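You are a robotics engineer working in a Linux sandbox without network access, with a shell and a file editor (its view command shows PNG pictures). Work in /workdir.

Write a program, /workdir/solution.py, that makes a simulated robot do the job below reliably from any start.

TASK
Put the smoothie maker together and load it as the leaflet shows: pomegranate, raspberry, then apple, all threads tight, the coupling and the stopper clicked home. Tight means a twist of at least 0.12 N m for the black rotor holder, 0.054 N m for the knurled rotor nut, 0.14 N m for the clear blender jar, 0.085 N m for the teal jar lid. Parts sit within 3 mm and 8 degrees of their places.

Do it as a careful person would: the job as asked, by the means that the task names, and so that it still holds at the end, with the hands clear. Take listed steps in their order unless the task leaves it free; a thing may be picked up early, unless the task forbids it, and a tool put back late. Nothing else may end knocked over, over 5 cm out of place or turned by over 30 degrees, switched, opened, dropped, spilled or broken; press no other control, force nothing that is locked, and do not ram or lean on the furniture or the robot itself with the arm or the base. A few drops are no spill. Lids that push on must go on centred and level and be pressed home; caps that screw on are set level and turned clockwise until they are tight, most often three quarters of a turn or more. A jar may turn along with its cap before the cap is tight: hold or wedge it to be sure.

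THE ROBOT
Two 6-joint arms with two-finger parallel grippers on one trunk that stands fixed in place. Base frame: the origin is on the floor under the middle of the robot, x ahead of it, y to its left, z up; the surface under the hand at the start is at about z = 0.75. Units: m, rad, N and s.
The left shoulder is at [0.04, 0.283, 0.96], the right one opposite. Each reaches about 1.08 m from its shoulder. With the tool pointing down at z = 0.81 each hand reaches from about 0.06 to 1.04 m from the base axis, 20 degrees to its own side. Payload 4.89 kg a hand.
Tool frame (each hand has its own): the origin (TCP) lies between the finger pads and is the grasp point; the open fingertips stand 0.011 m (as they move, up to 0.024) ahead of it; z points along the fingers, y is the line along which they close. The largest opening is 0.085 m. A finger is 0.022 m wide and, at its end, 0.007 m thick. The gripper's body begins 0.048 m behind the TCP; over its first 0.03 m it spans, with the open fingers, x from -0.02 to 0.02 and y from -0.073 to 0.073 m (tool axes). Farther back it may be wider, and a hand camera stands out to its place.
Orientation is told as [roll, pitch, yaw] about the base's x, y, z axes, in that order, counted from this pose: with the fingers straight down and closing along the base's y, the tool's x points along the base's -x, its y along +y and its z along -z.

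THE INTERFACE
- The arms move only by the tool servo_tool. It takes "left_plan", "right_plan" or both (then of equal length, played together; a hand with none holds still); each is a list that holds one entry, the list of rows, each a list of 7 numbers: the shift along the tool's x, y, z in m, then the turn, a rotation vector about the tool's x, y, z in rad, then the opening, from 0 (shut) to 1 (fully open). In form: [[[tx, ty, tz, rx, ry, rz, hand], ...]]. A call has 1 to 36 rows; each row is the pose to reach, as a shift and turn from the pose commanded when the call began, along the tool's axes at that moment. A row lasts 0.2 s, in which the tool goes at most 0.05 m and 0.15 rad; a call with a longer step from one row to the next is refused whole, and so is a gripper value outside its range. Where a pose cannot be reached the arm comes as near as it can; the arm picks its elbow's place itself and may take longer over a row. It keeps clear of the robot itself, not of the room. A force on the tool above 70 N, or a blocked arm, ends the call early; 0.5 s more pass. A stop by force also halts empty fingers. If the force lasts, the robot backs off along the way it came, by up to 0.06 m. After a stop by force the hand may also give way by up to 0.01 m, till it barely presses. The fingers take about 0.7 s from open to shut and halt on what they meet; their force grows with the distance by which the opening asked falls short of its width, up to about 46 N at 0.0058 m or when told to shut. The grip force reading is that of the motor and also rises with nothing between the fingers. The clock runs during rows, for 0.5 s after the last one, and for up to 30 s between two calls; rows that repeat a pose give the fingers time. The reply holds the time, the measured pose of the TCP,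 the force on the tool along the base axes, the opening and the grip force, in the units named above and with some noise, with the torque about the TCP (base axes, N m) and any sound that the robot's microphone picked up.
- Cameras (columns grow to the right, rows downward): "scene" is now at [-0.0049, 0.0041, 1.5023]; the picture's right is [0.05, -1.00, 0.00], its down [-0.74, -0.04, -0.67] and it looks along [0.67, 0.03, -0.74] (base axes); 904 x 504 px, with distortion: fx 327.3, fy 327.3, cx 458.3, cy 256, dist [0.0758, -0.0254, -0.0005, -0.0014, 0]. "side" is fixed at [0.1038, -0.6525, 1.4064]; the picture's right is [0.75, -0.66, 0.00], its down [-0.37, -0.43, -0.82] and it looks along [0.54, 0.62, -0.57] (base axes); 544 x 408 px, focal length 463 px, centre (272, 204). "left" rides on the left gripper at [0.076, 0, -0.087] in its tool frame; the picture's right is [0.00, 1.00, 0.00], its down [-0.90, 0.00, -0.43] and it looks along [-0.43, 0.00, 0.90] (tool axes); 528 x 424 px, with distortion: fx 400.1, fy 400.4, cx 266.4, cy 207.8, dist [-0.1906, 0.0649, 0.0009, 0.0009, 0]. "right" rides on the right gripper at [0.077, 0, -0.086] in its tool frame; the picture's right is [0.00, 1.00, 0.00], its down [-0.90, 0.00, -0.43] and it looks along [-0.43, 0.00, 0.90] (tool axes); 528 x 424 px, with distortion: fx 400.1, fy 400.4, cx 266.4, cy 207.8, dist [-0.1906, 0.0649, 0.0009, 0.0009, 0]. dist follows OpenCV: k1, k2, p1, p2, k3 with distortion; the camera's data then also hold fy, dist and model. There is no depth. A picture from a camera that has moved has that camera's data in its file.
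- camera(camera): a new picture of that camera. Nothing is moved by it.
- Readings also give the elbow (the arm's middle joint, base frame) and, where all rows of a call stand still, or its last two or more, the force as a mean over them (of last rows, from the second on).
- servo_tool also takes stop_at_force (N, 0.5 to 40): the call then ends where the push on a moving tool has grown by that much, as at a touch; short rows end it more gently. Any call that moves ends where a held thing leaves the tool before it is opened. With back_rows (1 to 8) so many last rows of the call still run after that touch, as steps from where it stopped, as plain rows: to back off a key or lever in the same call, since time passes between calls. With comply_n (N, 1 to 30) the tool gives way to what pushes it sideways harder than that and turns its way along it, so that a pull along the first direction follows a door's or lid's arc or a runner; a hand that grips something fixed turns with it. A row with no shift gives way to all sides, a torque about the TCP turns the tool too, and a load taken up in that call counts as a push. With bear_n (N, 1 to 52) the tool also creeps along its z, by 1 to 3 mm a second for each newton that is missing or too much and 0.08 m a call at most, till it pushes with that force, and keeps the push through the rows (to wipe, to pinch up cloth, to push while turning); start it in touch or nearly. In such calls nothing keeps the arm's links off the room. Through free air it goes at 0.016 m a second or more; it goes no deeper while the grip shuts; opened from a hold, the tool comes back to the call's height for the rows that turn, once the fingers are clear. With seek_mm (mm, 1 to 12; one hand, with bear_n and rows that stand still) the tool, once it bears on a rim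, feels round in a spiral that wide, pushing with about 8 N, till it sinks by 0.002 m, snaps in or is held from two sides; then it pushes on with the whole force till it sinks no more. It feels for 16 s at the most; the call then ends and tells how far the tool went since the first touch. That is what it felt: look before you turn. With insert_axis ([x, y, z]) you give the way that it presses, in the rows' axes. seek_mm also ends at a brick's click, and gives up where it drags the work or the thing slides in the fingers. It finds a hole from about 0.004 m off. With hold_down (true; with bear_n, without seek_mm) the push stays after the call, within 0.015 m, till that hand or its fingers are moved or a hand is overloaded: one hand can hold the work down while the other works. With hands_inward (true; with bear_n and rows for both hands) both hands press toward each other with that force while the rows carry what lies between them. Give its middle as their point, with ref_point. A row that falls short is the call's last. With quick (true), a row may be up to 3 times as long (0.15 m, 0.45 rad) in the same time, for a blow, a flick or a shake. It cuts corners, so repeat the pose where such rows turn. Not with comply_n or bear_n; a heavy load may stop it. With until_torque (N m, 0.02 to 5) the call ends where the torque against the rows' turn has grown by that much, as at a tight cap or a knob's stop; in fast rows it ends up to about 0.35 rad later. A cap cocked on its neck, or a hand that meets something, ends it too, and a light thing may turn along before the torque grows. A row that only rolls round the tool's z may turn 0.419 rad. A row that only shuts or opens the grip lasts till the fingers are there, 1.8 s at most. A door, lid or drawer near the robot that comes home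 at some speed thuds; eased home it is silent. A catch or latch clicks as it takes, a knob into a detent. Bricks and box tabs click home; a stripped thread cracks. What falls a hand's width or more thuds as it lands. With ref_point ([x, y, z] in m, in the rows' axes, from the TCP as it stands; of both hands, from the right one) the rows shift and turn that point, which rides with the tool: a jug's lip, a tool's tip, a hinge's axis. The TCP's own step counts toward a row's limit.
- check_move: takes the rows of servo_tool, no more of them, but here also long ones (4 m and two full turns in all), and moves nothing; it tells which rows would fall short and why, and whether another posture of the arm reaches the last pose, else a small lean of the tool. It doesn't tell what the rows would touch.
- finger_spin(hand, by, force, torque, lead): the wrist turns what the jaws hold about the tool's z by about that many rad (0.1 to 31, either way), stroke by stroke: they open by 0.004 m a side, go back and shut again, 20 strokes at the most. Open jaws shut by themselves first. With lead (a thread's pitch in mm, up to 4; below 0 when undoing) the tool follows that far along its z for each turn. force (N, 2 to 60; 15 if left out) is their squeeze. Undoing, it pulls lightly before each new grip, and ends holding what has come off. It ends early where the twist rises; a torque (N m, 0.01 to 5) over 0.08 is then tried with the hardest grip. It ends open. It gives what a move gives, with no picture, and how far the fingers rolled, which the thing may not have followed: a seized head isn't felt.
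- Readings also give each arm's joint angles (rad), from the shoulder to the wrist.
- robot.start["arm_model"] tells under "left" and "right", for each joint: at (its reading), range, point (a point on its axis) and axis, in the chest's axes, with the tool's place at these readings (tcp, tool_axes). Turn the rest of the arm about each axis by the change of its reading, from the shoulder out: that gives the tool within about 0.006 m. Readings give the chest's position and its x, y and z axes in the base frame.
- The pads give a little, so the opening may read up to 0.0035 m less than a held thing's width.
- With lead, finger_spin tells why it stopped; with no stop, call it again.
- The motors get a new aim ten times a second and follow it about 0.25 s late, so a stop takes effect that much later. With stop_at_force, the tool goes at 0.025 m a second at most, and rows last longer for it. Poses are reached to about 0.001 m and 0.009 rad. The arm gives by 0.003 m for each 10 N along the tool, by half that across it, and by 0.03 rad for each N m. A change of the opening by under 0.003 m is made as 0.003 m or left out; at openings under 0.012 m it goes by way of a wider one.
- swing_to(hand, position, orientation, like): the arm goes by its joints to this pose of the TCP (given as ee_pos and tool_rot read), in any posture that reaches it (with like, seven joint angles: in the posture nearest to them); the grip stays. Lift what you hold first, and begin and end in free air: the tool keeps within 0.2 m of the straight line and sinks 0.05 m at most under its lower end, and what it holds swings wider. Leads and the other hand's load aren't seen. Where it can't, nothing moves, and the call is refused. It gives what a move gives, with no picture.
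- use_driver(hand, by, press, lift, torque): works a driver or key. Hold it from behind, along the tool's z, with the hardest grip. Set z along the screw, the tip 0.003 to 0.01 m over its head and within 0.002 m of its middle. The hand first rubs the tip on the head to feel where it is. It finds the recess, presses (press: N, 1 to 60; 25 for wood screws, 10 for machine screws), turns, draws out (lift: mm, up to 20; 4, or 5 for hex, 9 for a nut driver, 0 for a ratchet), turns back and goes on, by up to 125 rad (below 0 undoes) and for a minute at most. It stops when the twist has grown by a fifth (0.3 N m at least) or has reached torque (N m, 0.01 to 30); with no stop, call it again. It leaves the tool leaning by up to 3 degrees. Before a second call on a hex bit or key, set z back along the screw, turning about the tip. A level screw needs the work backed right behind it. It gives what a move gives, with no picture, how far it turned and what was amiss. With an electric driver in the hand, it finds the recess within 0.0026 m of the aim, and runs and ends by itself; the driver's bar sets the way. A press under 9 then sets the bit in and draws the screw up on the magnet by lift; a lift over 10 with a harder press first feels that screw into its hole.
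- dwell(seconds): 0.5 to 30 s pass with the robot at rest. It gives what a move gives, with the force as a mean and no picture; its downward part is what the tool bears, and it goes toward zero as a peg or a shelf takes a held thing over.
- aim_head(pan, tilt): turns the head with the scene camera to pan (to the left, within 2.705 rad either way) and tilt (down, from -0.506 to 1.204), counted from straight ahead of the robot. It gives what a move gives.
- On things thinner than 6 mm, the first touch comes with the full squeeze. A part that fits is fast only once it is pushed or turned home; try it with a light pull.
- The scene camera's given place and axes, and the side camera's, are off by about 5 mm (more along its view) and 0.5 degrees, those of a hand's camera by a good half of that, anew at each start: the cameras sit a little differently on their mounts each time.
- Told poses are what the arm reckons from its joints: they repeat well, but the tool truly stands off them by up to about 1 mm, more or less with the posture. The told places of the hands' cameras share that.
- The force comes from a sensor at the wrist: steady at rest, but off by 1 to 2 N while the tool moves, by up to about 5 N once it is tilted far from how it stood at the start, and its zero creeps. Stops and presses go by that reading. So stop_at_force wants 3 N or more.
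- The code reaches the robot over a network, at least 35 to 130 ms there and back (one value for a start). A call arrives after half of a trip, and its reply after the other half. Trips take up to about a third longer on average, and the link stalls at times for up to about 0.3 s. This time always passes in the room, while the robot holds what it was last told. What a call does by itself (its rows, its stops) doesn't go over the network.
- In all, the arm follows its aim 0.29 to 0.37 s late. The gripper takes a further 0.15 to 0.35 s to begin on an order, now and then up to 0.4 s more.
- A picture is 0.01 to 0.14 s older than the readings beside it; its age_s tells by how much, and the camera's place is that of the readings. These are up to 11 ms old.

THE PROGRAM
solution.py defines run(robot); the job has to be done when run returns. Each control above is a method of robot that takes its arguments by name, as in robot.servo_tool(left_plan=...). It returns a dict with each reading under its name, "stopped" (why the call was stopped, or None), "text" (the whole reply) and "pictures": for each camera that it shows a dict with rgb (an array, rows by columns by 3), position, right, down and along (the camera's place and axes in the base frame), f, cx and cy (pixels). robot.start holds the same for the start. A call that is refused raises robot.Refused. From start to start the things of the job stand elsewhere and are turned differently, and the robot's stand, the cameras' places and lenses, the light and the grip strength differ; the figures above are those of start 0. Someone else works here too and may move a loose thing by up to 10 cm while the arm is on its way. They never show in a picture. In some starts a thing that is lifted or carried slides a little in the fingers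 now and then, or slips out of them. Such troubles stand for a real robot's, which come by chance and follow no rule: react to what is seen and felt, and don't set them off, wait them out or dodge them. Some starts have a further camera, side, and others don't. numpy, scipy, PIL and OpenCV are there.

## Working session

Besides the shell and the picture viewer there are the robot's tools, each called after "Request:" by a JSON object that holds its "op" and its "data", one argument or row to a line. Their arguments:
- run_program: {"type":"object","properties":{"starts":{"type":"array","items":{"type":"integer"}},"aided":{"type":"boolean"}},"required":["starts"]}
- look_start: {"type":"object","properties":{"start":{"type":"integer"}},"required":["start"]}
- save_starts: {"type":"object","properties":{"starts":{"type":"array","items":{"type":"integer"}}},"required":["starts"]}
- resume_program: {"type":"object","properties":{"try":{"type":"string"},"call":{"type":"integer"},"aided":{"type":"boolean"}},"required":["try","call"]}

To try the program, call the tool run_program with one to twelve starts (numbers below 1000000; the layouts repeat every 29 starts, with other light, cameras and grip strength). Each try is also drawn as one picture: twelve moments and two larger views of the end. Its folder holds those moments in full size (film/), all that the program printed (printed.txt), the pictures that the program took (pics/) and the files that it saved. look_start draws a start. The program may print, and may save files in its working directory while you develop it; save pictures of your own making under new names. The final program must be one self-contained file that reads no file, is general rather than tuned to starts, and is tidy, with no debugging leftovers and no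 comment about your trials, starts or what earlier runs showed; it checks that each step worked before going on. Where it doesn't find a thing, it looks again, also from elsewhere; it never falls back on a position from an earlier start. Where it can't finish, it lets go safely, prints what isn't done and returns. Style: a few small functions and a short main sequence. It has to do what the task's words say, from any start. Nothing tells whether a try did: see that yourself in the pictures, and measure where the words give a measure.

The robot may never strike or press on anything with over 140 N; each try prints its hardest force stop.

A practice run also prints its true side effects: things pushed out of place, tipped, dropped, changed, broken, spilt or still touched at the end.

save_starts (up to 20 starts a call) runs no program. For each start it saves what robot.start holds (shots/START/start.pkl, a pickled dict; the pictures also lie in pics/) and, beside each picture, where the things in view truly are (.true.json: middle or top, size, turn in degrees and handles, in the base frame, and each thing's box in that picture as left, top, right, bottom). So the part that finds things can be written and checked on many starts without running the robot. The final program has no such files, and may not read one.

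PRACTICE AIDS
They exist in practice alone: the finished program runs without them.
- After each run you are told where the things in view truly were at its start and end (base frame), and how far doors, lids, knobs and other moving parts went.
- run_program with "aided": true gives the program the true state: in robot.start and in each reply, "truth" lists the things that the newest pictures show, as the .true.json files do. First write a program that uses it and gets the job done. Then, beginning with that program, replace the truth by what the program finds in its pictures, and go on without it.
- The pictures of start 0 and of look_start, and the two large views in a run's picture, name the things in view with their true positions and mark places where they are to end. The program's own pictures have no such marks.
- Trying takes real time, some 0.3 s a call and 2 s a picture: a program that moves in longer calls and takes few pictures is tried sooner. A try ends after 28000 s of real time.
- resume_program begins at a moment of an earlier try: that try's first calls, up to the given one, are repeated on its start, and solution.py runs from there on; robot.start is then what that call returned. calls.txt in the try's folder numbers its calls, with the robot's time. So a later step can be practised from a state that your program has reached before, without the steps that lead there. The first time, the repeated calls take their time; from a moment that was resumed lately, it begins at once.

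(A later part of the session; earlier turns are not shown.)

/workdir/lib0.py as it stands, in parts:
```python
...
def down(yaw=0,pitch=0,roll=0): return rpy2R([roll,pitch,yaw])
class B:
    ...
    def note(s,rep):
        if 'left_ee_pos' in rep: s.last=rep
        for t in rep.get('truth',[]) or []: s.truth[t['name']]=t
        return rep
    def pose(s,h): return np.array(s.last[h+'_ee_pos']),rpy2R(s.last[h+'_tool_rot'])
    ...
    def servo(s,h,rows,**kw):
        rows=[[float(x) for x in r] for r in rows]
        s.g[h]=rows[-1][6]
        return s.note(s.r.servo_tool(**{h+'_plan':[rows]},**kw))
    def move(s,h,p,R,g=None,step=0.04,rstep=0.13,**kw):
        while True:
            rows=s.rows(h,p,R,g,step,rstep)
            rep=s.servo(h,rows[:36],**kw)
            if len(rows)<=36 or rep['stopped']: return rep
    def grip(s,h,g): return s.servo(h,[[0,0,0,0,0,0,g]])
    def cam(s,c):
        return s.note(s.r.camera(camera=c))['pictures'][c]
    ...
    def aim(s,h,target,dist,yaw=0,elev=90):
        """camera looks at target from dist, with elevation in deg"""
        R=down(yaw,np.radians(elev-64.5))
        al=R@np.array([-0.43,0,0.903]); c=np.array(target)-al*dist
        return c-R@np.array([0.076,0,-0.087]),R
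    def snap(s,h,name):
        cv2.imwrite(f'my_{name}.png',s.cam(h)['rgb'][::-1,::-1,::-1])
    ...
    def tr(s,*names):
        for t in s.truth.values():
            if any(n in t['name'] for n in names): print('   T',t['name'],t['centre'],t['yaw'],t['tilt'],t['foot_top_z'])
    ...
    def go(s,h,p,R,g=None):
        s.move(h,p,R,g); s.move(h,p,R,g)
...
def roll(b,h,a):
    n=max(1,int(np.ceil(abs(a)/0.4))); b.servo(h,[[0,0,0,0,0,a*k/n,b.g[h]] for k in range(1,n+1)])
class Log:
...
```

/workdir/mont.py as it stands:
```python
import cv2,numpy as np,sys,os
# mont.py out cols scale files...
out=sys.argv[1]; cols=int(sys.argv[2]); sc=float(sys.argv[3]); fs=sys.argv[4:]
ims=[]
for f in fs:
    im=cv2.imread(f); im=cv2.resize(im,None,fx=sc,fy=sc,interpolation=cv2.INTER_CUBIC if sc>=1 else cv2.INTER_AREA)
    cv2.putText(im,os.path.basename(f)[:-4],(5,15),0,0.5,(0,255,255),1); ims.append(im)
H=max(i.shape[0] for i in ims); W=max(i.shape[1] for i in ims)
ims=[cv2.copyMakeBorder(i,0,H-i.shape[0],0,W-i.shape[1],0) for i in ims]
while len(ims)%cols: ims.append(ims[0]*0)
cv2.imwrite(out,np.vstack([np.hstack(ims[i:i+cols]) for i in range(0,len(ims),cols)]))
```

Request:
{"op": "resume_program", "data": {
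  "try": "016_start0",
  "call": 201,
  "aided": true
}}

```text
start 0: the program ran to its end; ended at 294 s after 67 calls; force stops 0; side effects: mb nut is still touched; picture: runs/017_start0/film.png
truly, at the start (base frame, m): white motor base middle [0.796, -0.031, 0.788], turned -14.0 degrees; pink sealing ring middle [0.774, 0.115, 0.768], turned -65.0 degrees; steel rotor middle [0.856, 0.154, 0.771], turned -65.0 degrees; frozen pomegranate puck middle [0.573, -0.286, 0.763], turned -83.0 degrees; frozen raspberry puck middle [0.577, -0.194, 0.763], turned 115.0 degrees; frozen apple puck middle [0.758, -0.325, 0.763], turned -37.0 degrees; orange drive coupling middle [0.603, 0.046, 0.757], turned 169.0 degrees; black rotor holder middle [0.567, -0.056, 0.777], turned -66.0 degrees; knurled rotor nut middle [0.7, -0.033, 0.756], turned 110.0 degrees; clear blender jar middle [0.545, 0.149, 0.779], turned -173.0 degrees; teal jar lid middle [0.661, 0.112, 0.76], turned 171.0 degrees; white stopper middle [0.65, 0.036, 0.759], turned -17.0 degrees; long white plate middle [0.75, -0.23, 0.753], turned -90.0 degrees; red bottle cap middle [0.63, -0.395, 0.758], turned -90.0 degrees; pink bottle cap middle [0.695, -0.395, 0.758], turned -90.0 degrees; pomegranate shot bottle middle [0.77, -0.395, 0.79], turned -90.0 degrees
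truly, at the end (base frame, m): white motor base middle [0.796, -0.032, 0.788], turned -14.0 degrees; pink sealing ring middle [0.796, -0.031, 0.843], turned -69.0 degrees; steel rotor middle [0.795, -0.032, 0.859], turned -45.0 degrees; frozen pomegranate puck middle [0.573, -0.286, 0.763], turned -83.0 degrees; frozen raspberry puck middle [0.577, -0.194, 0.763], turned 115.0 degrees; frozen apple puck middle [0.758, -0.325, 0.763], turned -37.0 degrees; black rotor holder middle [0.795, -0.032, 0.844], turned 122.0 degrees; knurled rotor nut middle [0.795, -0.032, 0.876], turned 110.0 degrees; clear blender jar middle [0.545, 0.149, 0.779], turned -173.0 degrees; teal jar lid middle [0.661, 0.112, 0.76], turned 171.0 degrees; white stopper middle [0.65, 0.036, 0.759], turned -17.0 degrees; long white plate middle [0.75, -0.23, 0.753], turned -90.0 degrees; small drying board middle [0.814, 0.137, 0.76], turned -65.0 degrees; smoothie maker leaflet middle [0.995, -0.22, 0.883], turned -91.0 degrees; pomegranate shot bottle middle [0.77, -0.395, 0.79], turned -90.0 degrees; pink bottle cap middle [0.695, -0.395, 0.758], turned -90.0 degrees
[0.0009 0.0266]
over z 0.8897 w 0.006 gf 44.7 Fz 1.0 | [0.797, -0.032, 0.867] 0 
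touch z 0.8789 w 0.006 gf 44.4 Fz 0.4 | [0.797, -0.032, 0.856] 1 : the force on the tool cha
open z 0.879 w 0.0139 gf 0.0 Fz -0.2 | [0.796, -0.031, 0.843] 0 
press z 0.8665 w 0.0521 gf 0.2 Fz 1.0 | [0.796, -0.031, 0.843] 0 ): the force on the tool ch
gripped t 257.9 [0.8565 0.1618 0.7906] [ 0.001  0.002 -0.386] F [-0.6, 0.9, 0.2] T [-0.12, -0.09, 0.0] w 0.0264 gf 45.1 stop None
rotor z 0.7906 w 0.0264 gf 45.1 Fz 0.2 | [0.856, 0.162, 0.771] 0 
lift z 0.8104 w 0.0264 gf 45.1 Fz -0.5 | [0.856, 0.162, 0.791] 0 
over z 0.9049 w 0.0264 gf 45.2 Fz -0.7 | [0.796, -0.032, 0.885] 0 
touch z 0.8789 w 0.0264 gf 45.0 Fz 0.4 | [0.796, -0.032, 0.859] 0 ): the force on the tool ch
open z 0.9301 w 0.0499 gf 0.2 Fz -0.1 | [0.796, -0.032, 0.859] 0 
gripped t 280.3 [ 0.7008 -0.0337  0.7768] [0.005 0.002 0.002] F [0.3, 0.7, 0.2] T [-0.11, 0.07, 0.0] w 0.0209 gf 45.8 stop None
nut z 0.7768 w 0.0209 gf 45.8 Fz 0.2 | [0.7, -0.034, 0.756] 0 
over z 0.9054 w 0.0209 gf 46.0 Fz -0.7 | [0.796, -0.032, 0.885] 0 
touch z 0.8963 w 0.0209 gf 45.5 Fz 0.3 | [0.796, -0.032, 0.876] 0 : the force on the tool cha
seek z 0.8965 w 0.0209 gf 45.8 Fz 0.4 | [0.795, -0.032, 0.876] 0 : it sank and bears again, 
   >> ['the left tool went since the first touch: [-0.0007, 0.0002, 0.0002]', 'stopped in row 3 (left hand): it sank and bears again, or is held from two sides; the commanded pose is now the measured one']
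```

```bash
cd /workdir/runs/017_start0; python3 -c "
import cv2,numpy as np
A=[cv2.resize(cv2.imread(f'my_s{k}.png')[150:260,180:345],None,fx=2,fy=2,interpolation=cv2.INTER_CUBIC) for k in range(8)]
B=[cv2.resize(cv2.imread(f'my_l{k}.png')[20:240,100:430],None,fx=1,fy=1,interpolation=cv2.INTER_CUBIC) for k in (0,1,2,3)]
A+=B
cv2.imwrite('../../v/a.png',np.vstack([np.hstack(A[i:i+4]) for i in (0,4,8)]))
"; tail -1 calls.txt
```

```text
268 293.8 s camera
```

View /workdir/v/a.png

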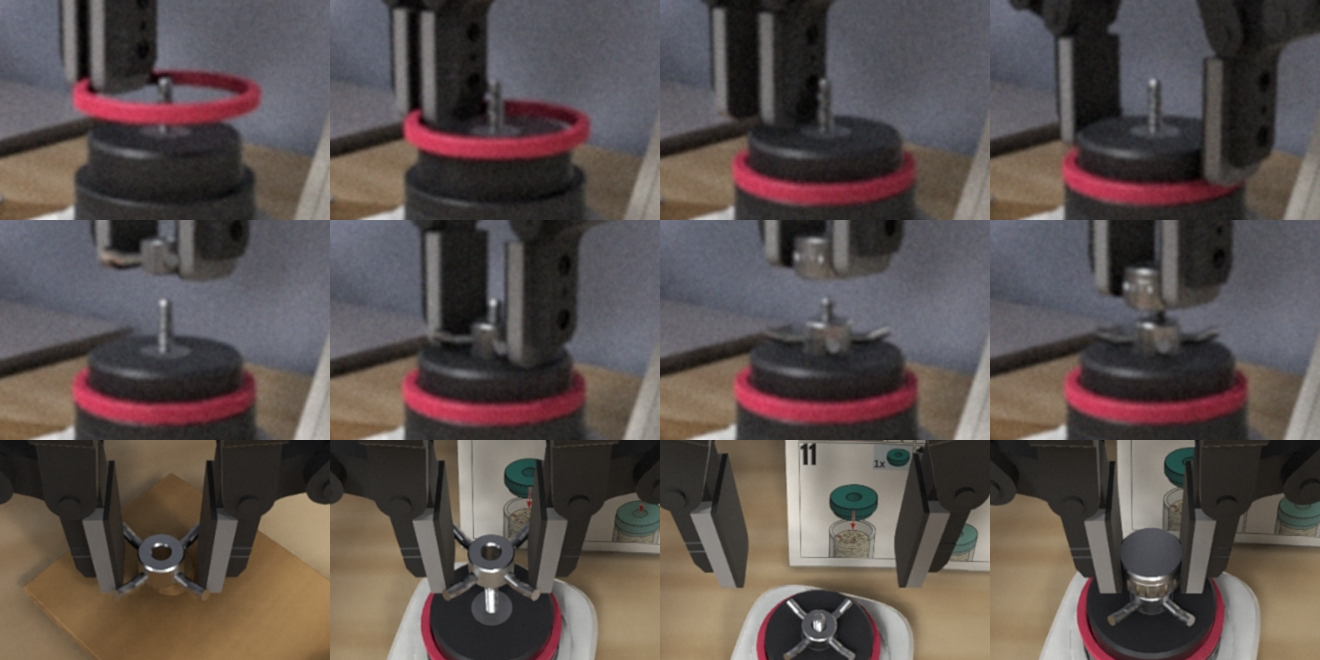

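```bash
cd /workdir; cat >> lib0.py <<'E'
def brief(b,h,tag,name):
    b.cam(h); t=[t for k,t in b.truth.items() if name in k][0]; l=b.last
    print(tag,'t',l['t'],'z',l[h+'_ee_pos'][2],'yaw',l[h+'_tool_rot'][2],'w',l[h+'_gripper_width'],'F',l[h+'_ft_force'],'Tz',l[h+'_wrist_torque'][2],'|',t['centre'],t['tilt'],t['yaw'],[x[:160] for x in l['text'].split('\n') if not x.startswith(('left','right','chest','head','t:'))] or '')
E
cat > body.py <<'E'
def run(robot):
    robot=Log(robot); b=B(robot); h='left'; R=down()
    b.note(robot.dwell(seconds=0.5)); b.g[h]=0; b.g['right']=1
    b.move('right',[0.55,-0.35,1.05],R)
    for k in range(4):
        b.servo(h,[[0,0,0,0,0,0.15*i,0] for i in range(1,5)],bear_n=3); brief(b,h,'turn','knurled')
    for k in range(2):
        b.note(robot.finger_spin(hand=h,by=25,force=20,torque=0.07,lead=2)); brief(b,h,'spin','knurled'); 
    b.grip(h,0); 
    for k in range(10):
        b.servo(h,[[0,0,0,0,0,0.12,0]]*4); brief(b,h,'step','knurled')
E
cat lib0.py body.py > solution.py
```

```text
(no output)
```

Request:
{"op": "resume_program", "data": {
  "try": "017_start0",
  "call": 268,
  "aided": true
}}

```text
start 0: the program ran to its end; ended at 446 s after 35 calls; force stops 0; side effects: mb nut is still touched; picture: runs/018_start0/film.png
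truly, at the start (base frame, m): white motor base middle [0.796, -0.031, 0.788], turned -14.0 degrees; pink sealing ring middle [0.774, 0.115, 0.768], turned -65.0 degrees; steel rotor middle [0.856, 0.154, 0.771], turned -65.0 degrees; frozen pomegranate puck middle [0.573, -0.286, 0.763], turned -83.0 degrees; frozen raspberry puck middle [0.577, -0.194, 0.763], turned 115.0 degrees; frozen apple puck middle [0.758, -0.325, 0.763], turned -37.0 degrees; orange drive coupling middle [0.603, 0.046, 0.757], turned 169.0 degrees; black rotor holder middle [0.567, -0.056, 0.777], turned -66.0 degrees; knurled rotor nut middle [0.7, -0.033, 0.756], turned 110.0 degrees; clear blender jar middle [0.545, 0.149, 0.779], turned -173.0 degrees; teal jar lid middle [0.661, 0.112, 0.76], turned 171.0 degrees; white stopper middle [0.65, 0.036, 0.759], turned -17.0 degrees; long white plate middle [0.75, -0.23, 0.753], turned -90.0 degrees; red bottle cap middle [0.63, -0.395, 0.758], turned -90.0 degrees; pink bottle cap middle [0.695, -0.395, 0.758], turned -90.0 degrees; pomegranate shot bottle middle [0.77, -0.395, 0.79], turned -90.0 degrees
truly, at the end (base frame, m): white motor base middle [0.796, -0.032, 0.789], turned -14.0 degrees; pink sealing ring middle [0.796, -0.033, 0.843], turned -69.0 degrees; steel rotor middle [0.795, -0.033, 0.86], turned -45.0 degrees; frozen pomegranate puck middle [0.573, -0.286, 0.763], turned -83.0 degrees; frozen raspberry puck middle [0.577, -0.194, 0.763], turned 115.0 degrees; frozen apple puck middle [0.758, -0.325, 0.763], turned -37.0 degrees; black rotor holder middle [0.795, -0.033, 0.844], turned 122.0 degrees; knurled rotor nut middle [0.795, -0.033, 0.872], turned -86.0 degrees; clear blender jar middle [0.545, 0.149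, 0.779], turned -173.0 degrees; teal jar lid middle [0.661, 0.112, 0.76], turned 171.0 degrees; white stopper middle [0.65, 0.036, 0.759], turned -17.0 degrees; small drying board middle [0.814, 0.137, 0.76], turned -65.0 degrees; long white plate middle [0.75, -0.23, 0.753], turned -90.0 degrees; smoothie maker leaflet middle [0.995, -0.22, 0.883], turned -91.0 degrees; red bottle cap middle [0.63, -0.395, 0.758], turned -90.0 degrees; pink bottle cap middle [0.63, -0.465, 0.758], turned -90.0 degrees
turn t 299.0 z 0.8962 yaw -0.595 w 0.0209 F [4.3, 0.1, 1.1] Tz -0.01 | [0.796, -0.032, 0.875] 0 76.0 
turn t 300.7 z 0.896 yaw -1.192 w 0.0209 F [3.1, 0.2, 2.5] Tz 0.02 | [0.796, -0.032, 0.875] 0 42.0 
turn t 302.4 z 0.8959 yaw -1.791 w 0.0209 F [4.2, 0.0, 3.9] Tz 0.0 | [0.796, -0.032, 0.875] 0 7.0 
turn t 304.1 z 0.8958 yaw -2.391 w 0.0209 F [4.8, 0.5, 0.6] Tz 0.01 | [0.796, -0.032, 0.875] 0 -27.0 
spin t 367.0 z 0.8937 yaw -3.084 w 0.0312 F [0.4, 0.3, -0.1] Tz -0.01 | [0.796, -0.032, 0.873] 0 114.0 ['fingers rolled: 16.406', 'strokes: 6']
spin t 431.6 z 0.891 yaw -3.082 w 0.0312 F [0.3, 0.2, 0.4] Tz -0.01 | [0.796, -0.032, 0.871] 0 -65.0 ['fingers rolled: 15.708', 'strokes: 6']
step t 434.9 z 0.8911 yaw 3.082 w 0.0209 F [-0.1, 0.0, 0.3] Tz 0.0 | [0.796, -0.032, 0.871] 0 -71.0 
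step t 436.5 z 0.891 yaw 2.967 w 0.0209 F [0.8, -0.2, -0.1] Tz -0.01 | [0.796, -0.032, 0.871] 0 -78.0 
step t 438.2 z 0.891 yaw 2.847 w 0.0209 F [0.9, -0.5, 0.7] Tz 0.02 | [0.796, -0.032, 0.871] 0 -85.0 
step t 439.2 z 0.891 yaw 2.829 w 0.0209 F [-0.1, 2.4, 1.1] Tz 0.01 | [0.796, -0.032, 0.871] 0 -86.0 
step t 440.3 z 0.891 yaw 2.829 w 0.0209 F [-0.1, 2.3, 1.5] Tz 0.01 | [0.796, -0.032, 0.871] 0 -86.0 
step t 441.3 z 0.891 yaw 2.829 w 0.0209 F [1.9, 4.6, 1.3] Tz 0.01 | [0.796, -0.032, 0.871] 0 -86.0 
step t 442.4 z 0.8912 yaw 2.829 w 0.0209 F [1.1, 5.4, 1.9] Tz 0.0 | [0.796, -0.032, 0.871] 0 -86.0 
step t 443.4 z 0.8913 yaw 2.822 w 0.0209 F [0.7, 5.9, 1.6] Tz 0.0 | [0.796, -0.033, 0.871] 0 -86.0 
step t 444.5 z 0.8916 yaw 2.822 w 0.0209 F [0.9, 6.2, 1.7] Tz -0.01 | [0.795, -0.033, 0.872] 1 -86.0 
step t 445.5 z 0.8918 yaw 2.822 w 0.0209 F [3.5, 5.5, 1.4] Tz 0.0 | [0.795, -0.033, 0.872] 1 -86.0
```

```bash
cd /workdir; grep -n camera runs/018_start0/calls.txt | tail -12 | head -3; cat >> lib0.py <<'E'
def br2(b,h,tag=''):
    l=b.last
    print(tag,'z',l[h+'_ee_pos'][2],'q',l[h+'_joint angles'][6],'w',l[h+'_gripper_width'],'F',l[h+'_ft_force'],'Tz',l[h+'_wrist_torque'][2],[x[:100] for x in l['text'].split('\n') if not x.startswith(('left','right','chest','head','t:'))] or '')
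E
cat > body.py <<'E'
def run(robot):
    robot=Log(robot); b=B(robot); h='left'; R=down()
    b.note(robot.dwell(seconds=0.5)); b.g[h]=0.031/0.085; b.g['right']=1
    for s in range(3):
        b.grip(h,0.03/0.085); roll(b,h,-5.5); b.grip(h,0)
        b.servo(h,[[0,0,0.001*0.15*i/6.28,0,0,0.15*i,0] for i in range(1,37)],until_torque=0.04); brief(b,h,'stroke','knurled')
        if b.last['stopped']: break
    b.grip(h,0.03/0.085); roll(b,h,-min(3,-b.last["left joints allow a turn about the tool's z of"][1]-0.2)); b.grip(h,0)
    for k in range(22):
        b.servo(h,[[0,0,0,0,0,0.1,0]]*4); br2(b,h)
        if k%7==6: brief(b,h,'step','knurled'); b.tr('motor')
E
cat lib0.py body.py > solution.py
```

```text
280:280 367.1 s camera
282:282 431.7 s camera
285:285 434.9 s camera
```

Request:
{"op": "resume_program", "data": {
  "try": "018_start0",
  "call": 282,
  "aided": true
}}

```text
start 0: the program ran to its end; ended at 485 s after 34 calls; force stops 0; side effects: mb nut is still touched; picture: runs/019_start0/film.png
truly, at the start (base frame, m): white motor base middle [0.796, -0.031, 0.788], turned -14.0 degrees; pink sealing ring middle [0.774, 0.115, 0.768], turned -65.0 degrees; steel rotor middle [0.856, 0.154, 0.771], turned -65.0 degrees; frozen pomegranate puck middle [0.573, -0.286, 0.763], turned -83.0 degrees; frozen raspberry puck middle [0.577, -0.194, 0.763], turned 115.0 degrees; frozen apple puck middle [0.758, -0.325, 0.763], turned -37.0 degrees; orange drive coupling middle [0.603, 0.046, 0.757], turned 169.0 degrees; black rotor holder middle [0.567, -0.056, 0.777], turned -66.0 degrees; knurled rotor nut middle [0.7, -0.033, 0.756], turned 110.0 degrees; clear blender jar middle [0.545, 0.149, 0.779], turned -173.0 degrees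; teal jar lid middle [0.661, 0.112, 0.76], turned 171.0 degrees; white stopper middle [0.65, 0.036, 0.759], turned -17.0 degrees; long white plate middle [0.75, -0.23, 0.753], turned -90.0 degrees; red bottle cap middle [0.63, -0.395, 0.758], turned -90.0 degrees; pink bottle cap middle [0.695, -0.395, 0.758], turned -90.0 degrees; pomegranate shot bottle middle [0.77, -0.395, 0.79], turned -90.0 degrees
truly, at the end (base frame, m): white motor base middle [0.795, -0.032, 0.788], turned -15.0 degrees; pink sealing ring middle [0.796, -0.032, 0.843], turned -77.0 degrees; steel rotor middle [0.795, -0.032, 0.859], turned -53.0 degrees; frozen pomegranate puck middle [0.573, -0.286, 0.763], turned -83.0 degrees; frozen raspberry puck middle [0.577, -0.194, 0.763], turned 115.0 degrees; frozen apple puck middle [0.758, -0.325, 0.763], turned -37.0 degrees; black rotor holder middle [0.795, -0.032, 0.844], turned 114.0 degrees; knurled rotor nut middle [0.795, -0.032, 0.871], turned 102.0 degrees; clear blender jar middle [0.545, 0.149, 0.779], turned -173.0 degrees; teal jar lid middle [0.661, 0.112, 0.76], turned 171.0 degrees; white stopper middle [0.65, 0.036, 0.759], turned -17.0 degrees; small drying board middle [0.814, 0.137, 0.76], turned -65.0 degrees; long white plate middle [0.75, -0.23, 0.753], turned -90.0 degrees; smoothie maker leaflet middle [0.995, -0.22, 0.883], turned -91.0 degrees; red bottle cap middle [0.63, -0.395, 0.758], turned -90.0 degrees; pink bottle cap middle [0.63, -0.465, 0.758], turned -90.0 degrees
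stroke t 445.2 z 0.8907 yaw -0.439 w 0.0209 F [0.7, 0.2, -0.8] Tz -0.02 | [0.796, -0.032, 0.871] 0 132.0 ['stopped in row 21 (left hand): the torque grew by the amount asked; the commanded pose is now the measured one']
 z 0.8906 q 2.635 w 0.0209 F [0.4, 0.7, 0.2] Tz 0.04 
 z 0.8906 q 2.536 w 0.0209 F [0.6, 0.0, 0.2] Tz 0.07 
 z 0.8906 q 2.438 w 0.0209 F [0.3, -0.3, 0.2] Tz 0.1 
 z 0.8906 q 2.337 w 0.0209 F [0.3, 0.0, -0.5] Tz 0.19 
 z 0.8905 q 2.241 w 0.0209 F [0.4, -0.2, 0.5] Tz 0.19 
 z 0.8905 q 2.143 w 0.0209 F [-0.8, -0.8, -0.4] Tz 0.28 
 z 0.8904 q 2.04 w 0.0209 F [1.5, -0.8, 0.9] Tz 0.14 
step t 461.1 z 0.8904 yaw 1.646 w 0.0209 F [1.5, -0.8, 0.9] Tz 0.14 | [0.796, -0.032, 0.871] 0 102.0 
   T white motor base [0.796, -0.032, 0.788] -14.0 0 [0.75, 0.826]
 z 0.8904 q 1.941 w 0.0204 F [0.2, -0.8, 0.3] Tz 0.18 
 z 0.8904 q 1.84 w 0.0209 F [0.3, 0.6, 0.7] Tz 0.18 
 z 0.8904 q 1.745 w 0.0209 F [0.1, 0.5, -0.7] Tz 0.3 
 z 0.8904 q 1.644 w 0.0204 F [0.4, -0.1, 0.2] Tz 0.34 
 z 0.8904 q 1.546 w 0.0209 F [0.4, 0.5, -0.1] Tz 0.4 
 z 0.8904 q 1.442 w 0.0209 F [0.2, -0.3, 0.4] Tz 0.32 
 z 0.8903 q 1.344 w 0.0209 F [0.7, -0.4, 0.2] Tz 0.25 
step t 472.1 z 0.8903 yaw 0.951 w 0.0209 F [0.7, -0.4, 0.2] Tz 0.25 | [0.796, -0.032, 0.871] 0 102.0 
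   T white motor base [0.796, -0.032, 0.788] -14.0 0 [0.75, 0.826]
 z 0.8903 q 1.239 w 0.0209 F [0.2, 0.0, 0.5] Tz 0.15 
 z 0.8903 q 1.143 w 0.0204 F [0.6, 0.1, -0.2] Tz 0.19 
 z 0.8903 q 1.04 w 0.0209 F [0.3, 0.4, 0.1] Tz 0.24 
 z 0.8903 q 0.946 w 0.0209 F [0.7, -0.3, 0.7] Tz 0.32 
 z 0.8903 q 0.841 w 0.0204 F [2.8, -1.1, 0.3] Tz 0.31 
 z 0.8903 q 0.742 w 0.0209 F [0.8, -0.7, 0.8] Tz 0.4 
 z 0.8902 q 0.642 w 0.0209 F [-0.6, -0.2, -0.1] Tz 0.31 
step t 483.1 z 0.8902 yaw 0.25 w 0.0209 F [-0.6, -0.2, -0.1] Tz 0.31 | [0.795, -0.032, 0.871] 0 102.0 
   T white motor base [0.795, -0.032, 0.788] -15.0 0 [0.75, 0.826]
 z 0.8902 q 0.536 w 0.0209 F [0.3, -0.4, -0.8] Tz 0.24
```

```bash
cd /workdir; cat >> lib0.py <<'E'
UP=np.array([0,0,1.])
def ik(h,p,R):
    sg=1 if h=='left' else -1
    W=np.array(p)-0.242*R[:,2]-[0.06,0.42*sg,0.96]; rho=np.hypot(W[0],W[1])
    phi=np.arctan2(W[1],W[0])+np.arcsin(0.134*sg/rho)
    u=np.array([np.cos(phi),np.sin(phi),0]); n=np.cross(UP,u); z=R[:,2]
    gam=np.arcsin(z@n); beta=np.arctan2(z@u,-z[2]); v=np.cos(beta)*u+np.sin(beta)*UP
    psi=np.arctan2(R[:,0]@np.cross(z,v),-R[:,0]@v)
    J=W-0.1*v
    return np.array([phi,J@u,J[2],beta,gam,psi])
def fk(h,q):
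    sg=1 if h=='left' else -1
    phi,a,hh,beta,gam,psi=q
    u=np.array([np.cos(phi),np.sin(phi),0]); n=np.cross(UP,u); v=np.cos(beta)*u+np.sin(beta)*UP
    z=np.cos(gam)*(np.sin(beta)*u-np.cos(beta)*UP)+np.sin(gam)*n
    x=-np.cos(psi)*v+np.sin(psi)*np.cross(z,v)
    return np.array([0.06,0.42*sg,0.96])+a*u+hh*UP-0.134*sg*n+0.1*v+0.242*z, np.c_[x,np.cross(z,x),z]
def jmove(b,h,p,R,g=None):
    g=b.g[h] if g is None else g
    q0=ik(h,*b.pose(h)); q1=ik(h,p,R)
    print('jmove',np.round(q1,2),round(np.hypot(*q1[1:3]),3))
    (pa,Ra)=b.pose(h); n=2
    while True:
        P=[fk(h,q0+(q1-q0)*k/n) for k in range(n+1)]
        if all(np.linalg.norm(P[k+1][0]-P[k][0])<0.04 and Rot.from_matrix(P[k][1].T@P[k+1][1]).magnitude()<0.13 for k in range(n)): break
        n+=1
    P=P[1:]
    while P:
        pa,Ra=b.pose(h); seg=P[:20]; P=P[20:]
        b.servo(h,[[*(Ra.T@(pp-pa)),*Rot.from_matrix(Ra.T@RR).as_rotvec(),g] for pp,RR in seg])
    b.move(h,p,R)
E
cat > body.py <<'E'
def run(robot):
    robot=Log(robot); b=B(robot); h='left'; R=down()
    b.note(robot.dwell(seconds=0.5)); b.g[h]=0; b.g['right']=1
    b.grip(h,0.04/0.085); p,Rc=b.pose(h); b.move(h,p+[0,0,0.08],Rc); print(ik(h,*b.pose(h)),b.last['left_joint angles'])
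    bx=np.array([0.7955,-0.032])
    jmove(b,h,[0.5,0.15,0.97],R,g=1); b.cam(h); c=b.at('blender'); yaw=np.radians([t['yaw'] for k,t in b.truth.items() if 'blender' in k][0])
    a=np.array([np.cos(yaw),np.sin(yaw),0]); Rg=down(yaw+np.pi,-np.radians(40))
    pg=c+0.02*a
    jmove(b,h,pg-0.08*Rg[:,2],Rg); b.go(h,pg,Rg); b.grip(h,0); brief(b,h,'grip','blender'); b.snap(h,'l0')
    b.move(h,pg+[0,0,0.12],Rg); brief(b,h,'lift','blender')
    J=np.c_[np.cross(np.cross(UP,a),a),np.cross(UP,a),a]; rel=J.T@Rg; relp=J.T@(pg-c)
    best=None
    for y in np.radians(np.arange(0,360,10)):
        J2=Rot.from_euler('z',y).as_matrix(); Rp=J2@rel; q=ik(h,[*bx,0.95],Rp)
        cost=abs(q[4])+0.1*abs(q[5])+(q[3]<0)*5+(abs(q[5])>2.9)*5
        if best is None or cost<best[0]: best=(cost,J2,Rp)
    _,J2,Rp=best
    at=lambda z: np.array([*bx,z+0.061])+J2@relp
    jmove(b,h,[0.62,0.1,1.05],Rp); b.move(h,at(0.9),Rp); b.go(h,at(0.885),Rp); brief(b,h,'over','blender'); b.snap(h,'l1')
    pr,Rr=b.aim('right',[*bx,0.87],0.3,1.0,15); jmove(b,'right',pr+[0,0,0.1],Rr);jmove(b,'right',pr,Rr); b.snap('right','s0')
    d=np.r_[bx,0]-b.at('blender')*[1,1,0]; print(d)
    b.go(h,at(0.87)+d,Rp)
    b.move(h,at(0.84)+d,Rp,step=0.002,stop_at_force=4); brief(b,h,'touch','blender'); b.snap('right','s1')
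    b.grip(h,1); brief(b,h,'open','blender'); b.snap('right','s2')
    p,_=b.pose(h); b.move(h,p-0.08*Rp[:,2],Rp); jmove(b,h,[*bx,1.03],down(2.3)); brief(b,h,'top','blender'); b.snap(h,'l2')
    b.go(h,[*bx,0.965],down(2.3),g=0.07/0.085); b.grip(h,0); brief(b,h,'grip','blender')
    for k in range(6):
        b.servo(h,[[0,0,0,0,0,0.15*i,0] for i in range(1,6)],bear_n=5,until_torque=0.08); brief(b,h,'turn','blender')
        if b.last['stopped']: break
    b.snap('right','s3')
E
cat lib0.py body.py > solution.py; sed -n 286,296p runs/019_start0/calls.txt | tr '\n' ';'
```

```text
286 438.9 s servo_tool;287 445.2 s servo_tool;288 445.3 s camera;289 446.7 s servo_tool;290 448.8 s servo_tool;291 450.2 s servo_tool;292 451.8 s servo_tool;293 453.3 s servo_tool;294 454.9 s servo_tool;295 456.4 s servo_tool;296 458.0 s servo_tool;
```

Request:
{"op": "resume_program", "data": {
  "try": "019_start0",
  "call": 295,
  "aided": true
}}

```text
start 0: the program ran to its end; ended at 519 s after 58 calls; force stops 0; side effects: mb jar is still touched; picture: runs/020_start0/film.png
truly, at the start (base frame, m): white motor base middle [0.796, -0.031, 0.788], turned -14.0 degrees; pink sealing ring middle [0.774, 0.115, 0.768], turned -65.0 degrees; steel rotor middle [0.856, 0.154, 0.771], turned -65.0 degrees; frozen pomegranate puck middle [0.573, -0.286, 0.763], turned -83.0 degrees; frozen raspberry puck middle [0.577, -0.194, 0.763], turned 115.0 degrees; frozen apple puck middle [0.758, -0.325, 0.763], turned -37.0 degrees; orange drive coupling middle [0.603, 0.046, 0.757], turned 169.0 degrees; black rotor holder middle [0.567, -0.056, 0.777], turned -66.0 degrees; knurled rotor nut middle [0.7, -0.033, 0.756], turned 110.0 degrees; clear blender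 jar middle [0.545, 0.149, 0.779], turned -173.0 degrees; teal jar lid middle [0.661, 0.112, 0.76], turned 171.0 degrees; white stopper middle [0.65, 0.036, 0.759], turned -17.0 degrees; long white plate middle [0.75, -0.23, 0.753], turned -90.0 degrees; red bottle cap middle [0.63, -0.395, 0.758], turned -90.0 degrees; pink bottle cap middle [0.695, -0.395, 0.758], turned -90.0 degrees; pomegranate shot bottle middle [0.77, -0.395, 0.79], turned -90.0 degrees
truly, at the end (base frame, m): white motor base middle [0.796, -0.032, 0.788], turned -14.0 degrees; pink sealing ring middle [0.796, -0.031, 0.843], turned -70.0 degrees; steel rotor middle [0.795, -0.032, 0.859], turned -45.0 degrees; frozen pomegranate puck middle [0.573, -0.286, 0.763], turned -83.0 degrees; frozen raspberry puck middle [0.577, -0.194, 0.763], turned 115.0 degrees; frozen apple puck middle [0.758, -0.325, 0.763], turned -37.0 degrees; black rotor holder middle [0.796, -0.032, 0.844], turned 121.0 degrees; knurled rotor nut middle [0.796, -0.032, 0.871], turned 109.0 degrees; clear blender jar middle [0.796, -0.032, 0.909], turned -118.0 degrees; teal jar lid middle [0.661, 0.112, 0.76], turned 171.0 degrees; white stopper middle [0.65, 0.036, 0.759], turned -17.0 degrees; long white plate middle [0.75, -0.23, 0.753], turned -90.0 degrees; small drying board middle [0.814, 0.137, 0.76], turned -65.0 degrees; pomegranate shot bottle middle [0.77, -0.395, 0.79], turned -90.0 degrees; pink bottle cap middle [0.695, -0.395, 0.758], turned -90.0 degrees; red bottle cap middle [0.63, -0.395, 0.758], turned -90.0 degrees
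[-3.93404894e-01  7.53355779e-01  2.52576121e-01 -7.76939356e-04
 -3.52084588e-03  2.33640053e+00] [0.393, 1.023, 0.0, 0.468, 1.489, 1.567, 2.337]
jmove [-0.29  0.4   0.25  0.    0.    0.29] 0.472
jmove [-0.51  0.29  0.01  0.6   0.39  0.51] 0.29
grip t 472.4 z 0.7799 yaw 0.132 w 0.0588 F [1.1, 1.7, 4.3] Tz -0.15 | [0.546, 0.149, 0.78] 90 -172.0 
lift t 473.9 z 0.8976 yaw 0.126 w 0.0588 F [1.1, 1.9, -0.9] Tz -0.18 | [0.545, 0.148, 0.897] 90 -103.0 
jmove [-0.15  0.37  0.17  0.8  -0.41  2.77] 0.413
over t 484.6 z 0.9657 yaw 2.444 w 0.0588 F [3.2, 1.9, -2.0] Tz -0.39 | [0.795, -0.032, 0.945] 0 140.0 
jmove [-0.09  0.44  0.2   0.5   0.74  0.89] 0.487
jmove [-0.09  0.44  0.1   0.5   0.74  0.89] 0.455
[0.0005 0.     0.    ]
touch t 495.9 z 0.9336 yaw 2.447 w 0.0588 F [2.0, 1.6, -1.2] Tz -0.31 | [0.796, -0.032, 0.912] 0 140.0 ["stopped in row 11 (left hand): the force on the tool changed by as much as was asked; the commanded pose now lies on the row's line, as far along as the tool go"]
open t 497.5 z 0.9336 yaw 2.445 w 0.0852 F [1.9, 2.0, -1.6] Tz -0.32 | [0.796, -0.032, 0.912] 0 140.0 
jmove [-0.4   0.75  0.31  0.    0.    2.7 ] 0.815
top t 502.4 z 1.0299 yaw 2.302 w 0.0852 F [0.5, 0.4, -0.3] Tz 0.0 | [0.796, -0.032, 0.912] 0 140.0 
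grip t 507.6 z 0.9651 yaw 2.302 w 0.0583 F [-0.5, 2.4, 0.4] Tz -0.01 | [0.796, -0.032, 0.912] 0 140.0 
turn t 509.9 z 0.9647 yaw 1.55 w 0.0583 F [0.2, 0.8, 6.3] Tz 0.03 | [0.795, -0.032, 0.912] 0 96.0 
turn t 511.7 z 0.9642 yaw 0.801 w 0.0583 F [0.5, 0.5, 4.0] Tz 0.02 | [0.795, -0.032, 0.911] 0 54.0 
turn t 513.6 z 0.9637 yaw 0.052 w 0.0583 F [-0.3, 3.2, 3.8] Tz 0.02 | [0.796, -0.032, 0.911] 0 11.0 
turn t 515.4 z 0.9632 yaw -0.698 w 0.0583 F [-0.8, 3.4, 4.4] Tz 0.02 | [0.796, -0.032, 0.91] 0 -32.0 
turn t 517.3 z 0.9629 yaw -1.447 w 0.0583 F [-1.0, 3.5, 4.6] Tz 0.02 | [0.796, -0.032, 0.91] 0 -75.0 
turn t 519.1 z 0.9625 yaw -2.199 w 0.0583 F [-0.6, 4.2, 3.8] Tz 0.04 | [0.796, -0.032, 0.909] 0 -118.0
```

```bash
cd /workdir/runs/020_start0; python3 ../../mont.py ../../v/a.png 4 0.7 my_l?.png my_s?.png; tail -1 calls.txt
```

```text
353 519.3 s camera
```

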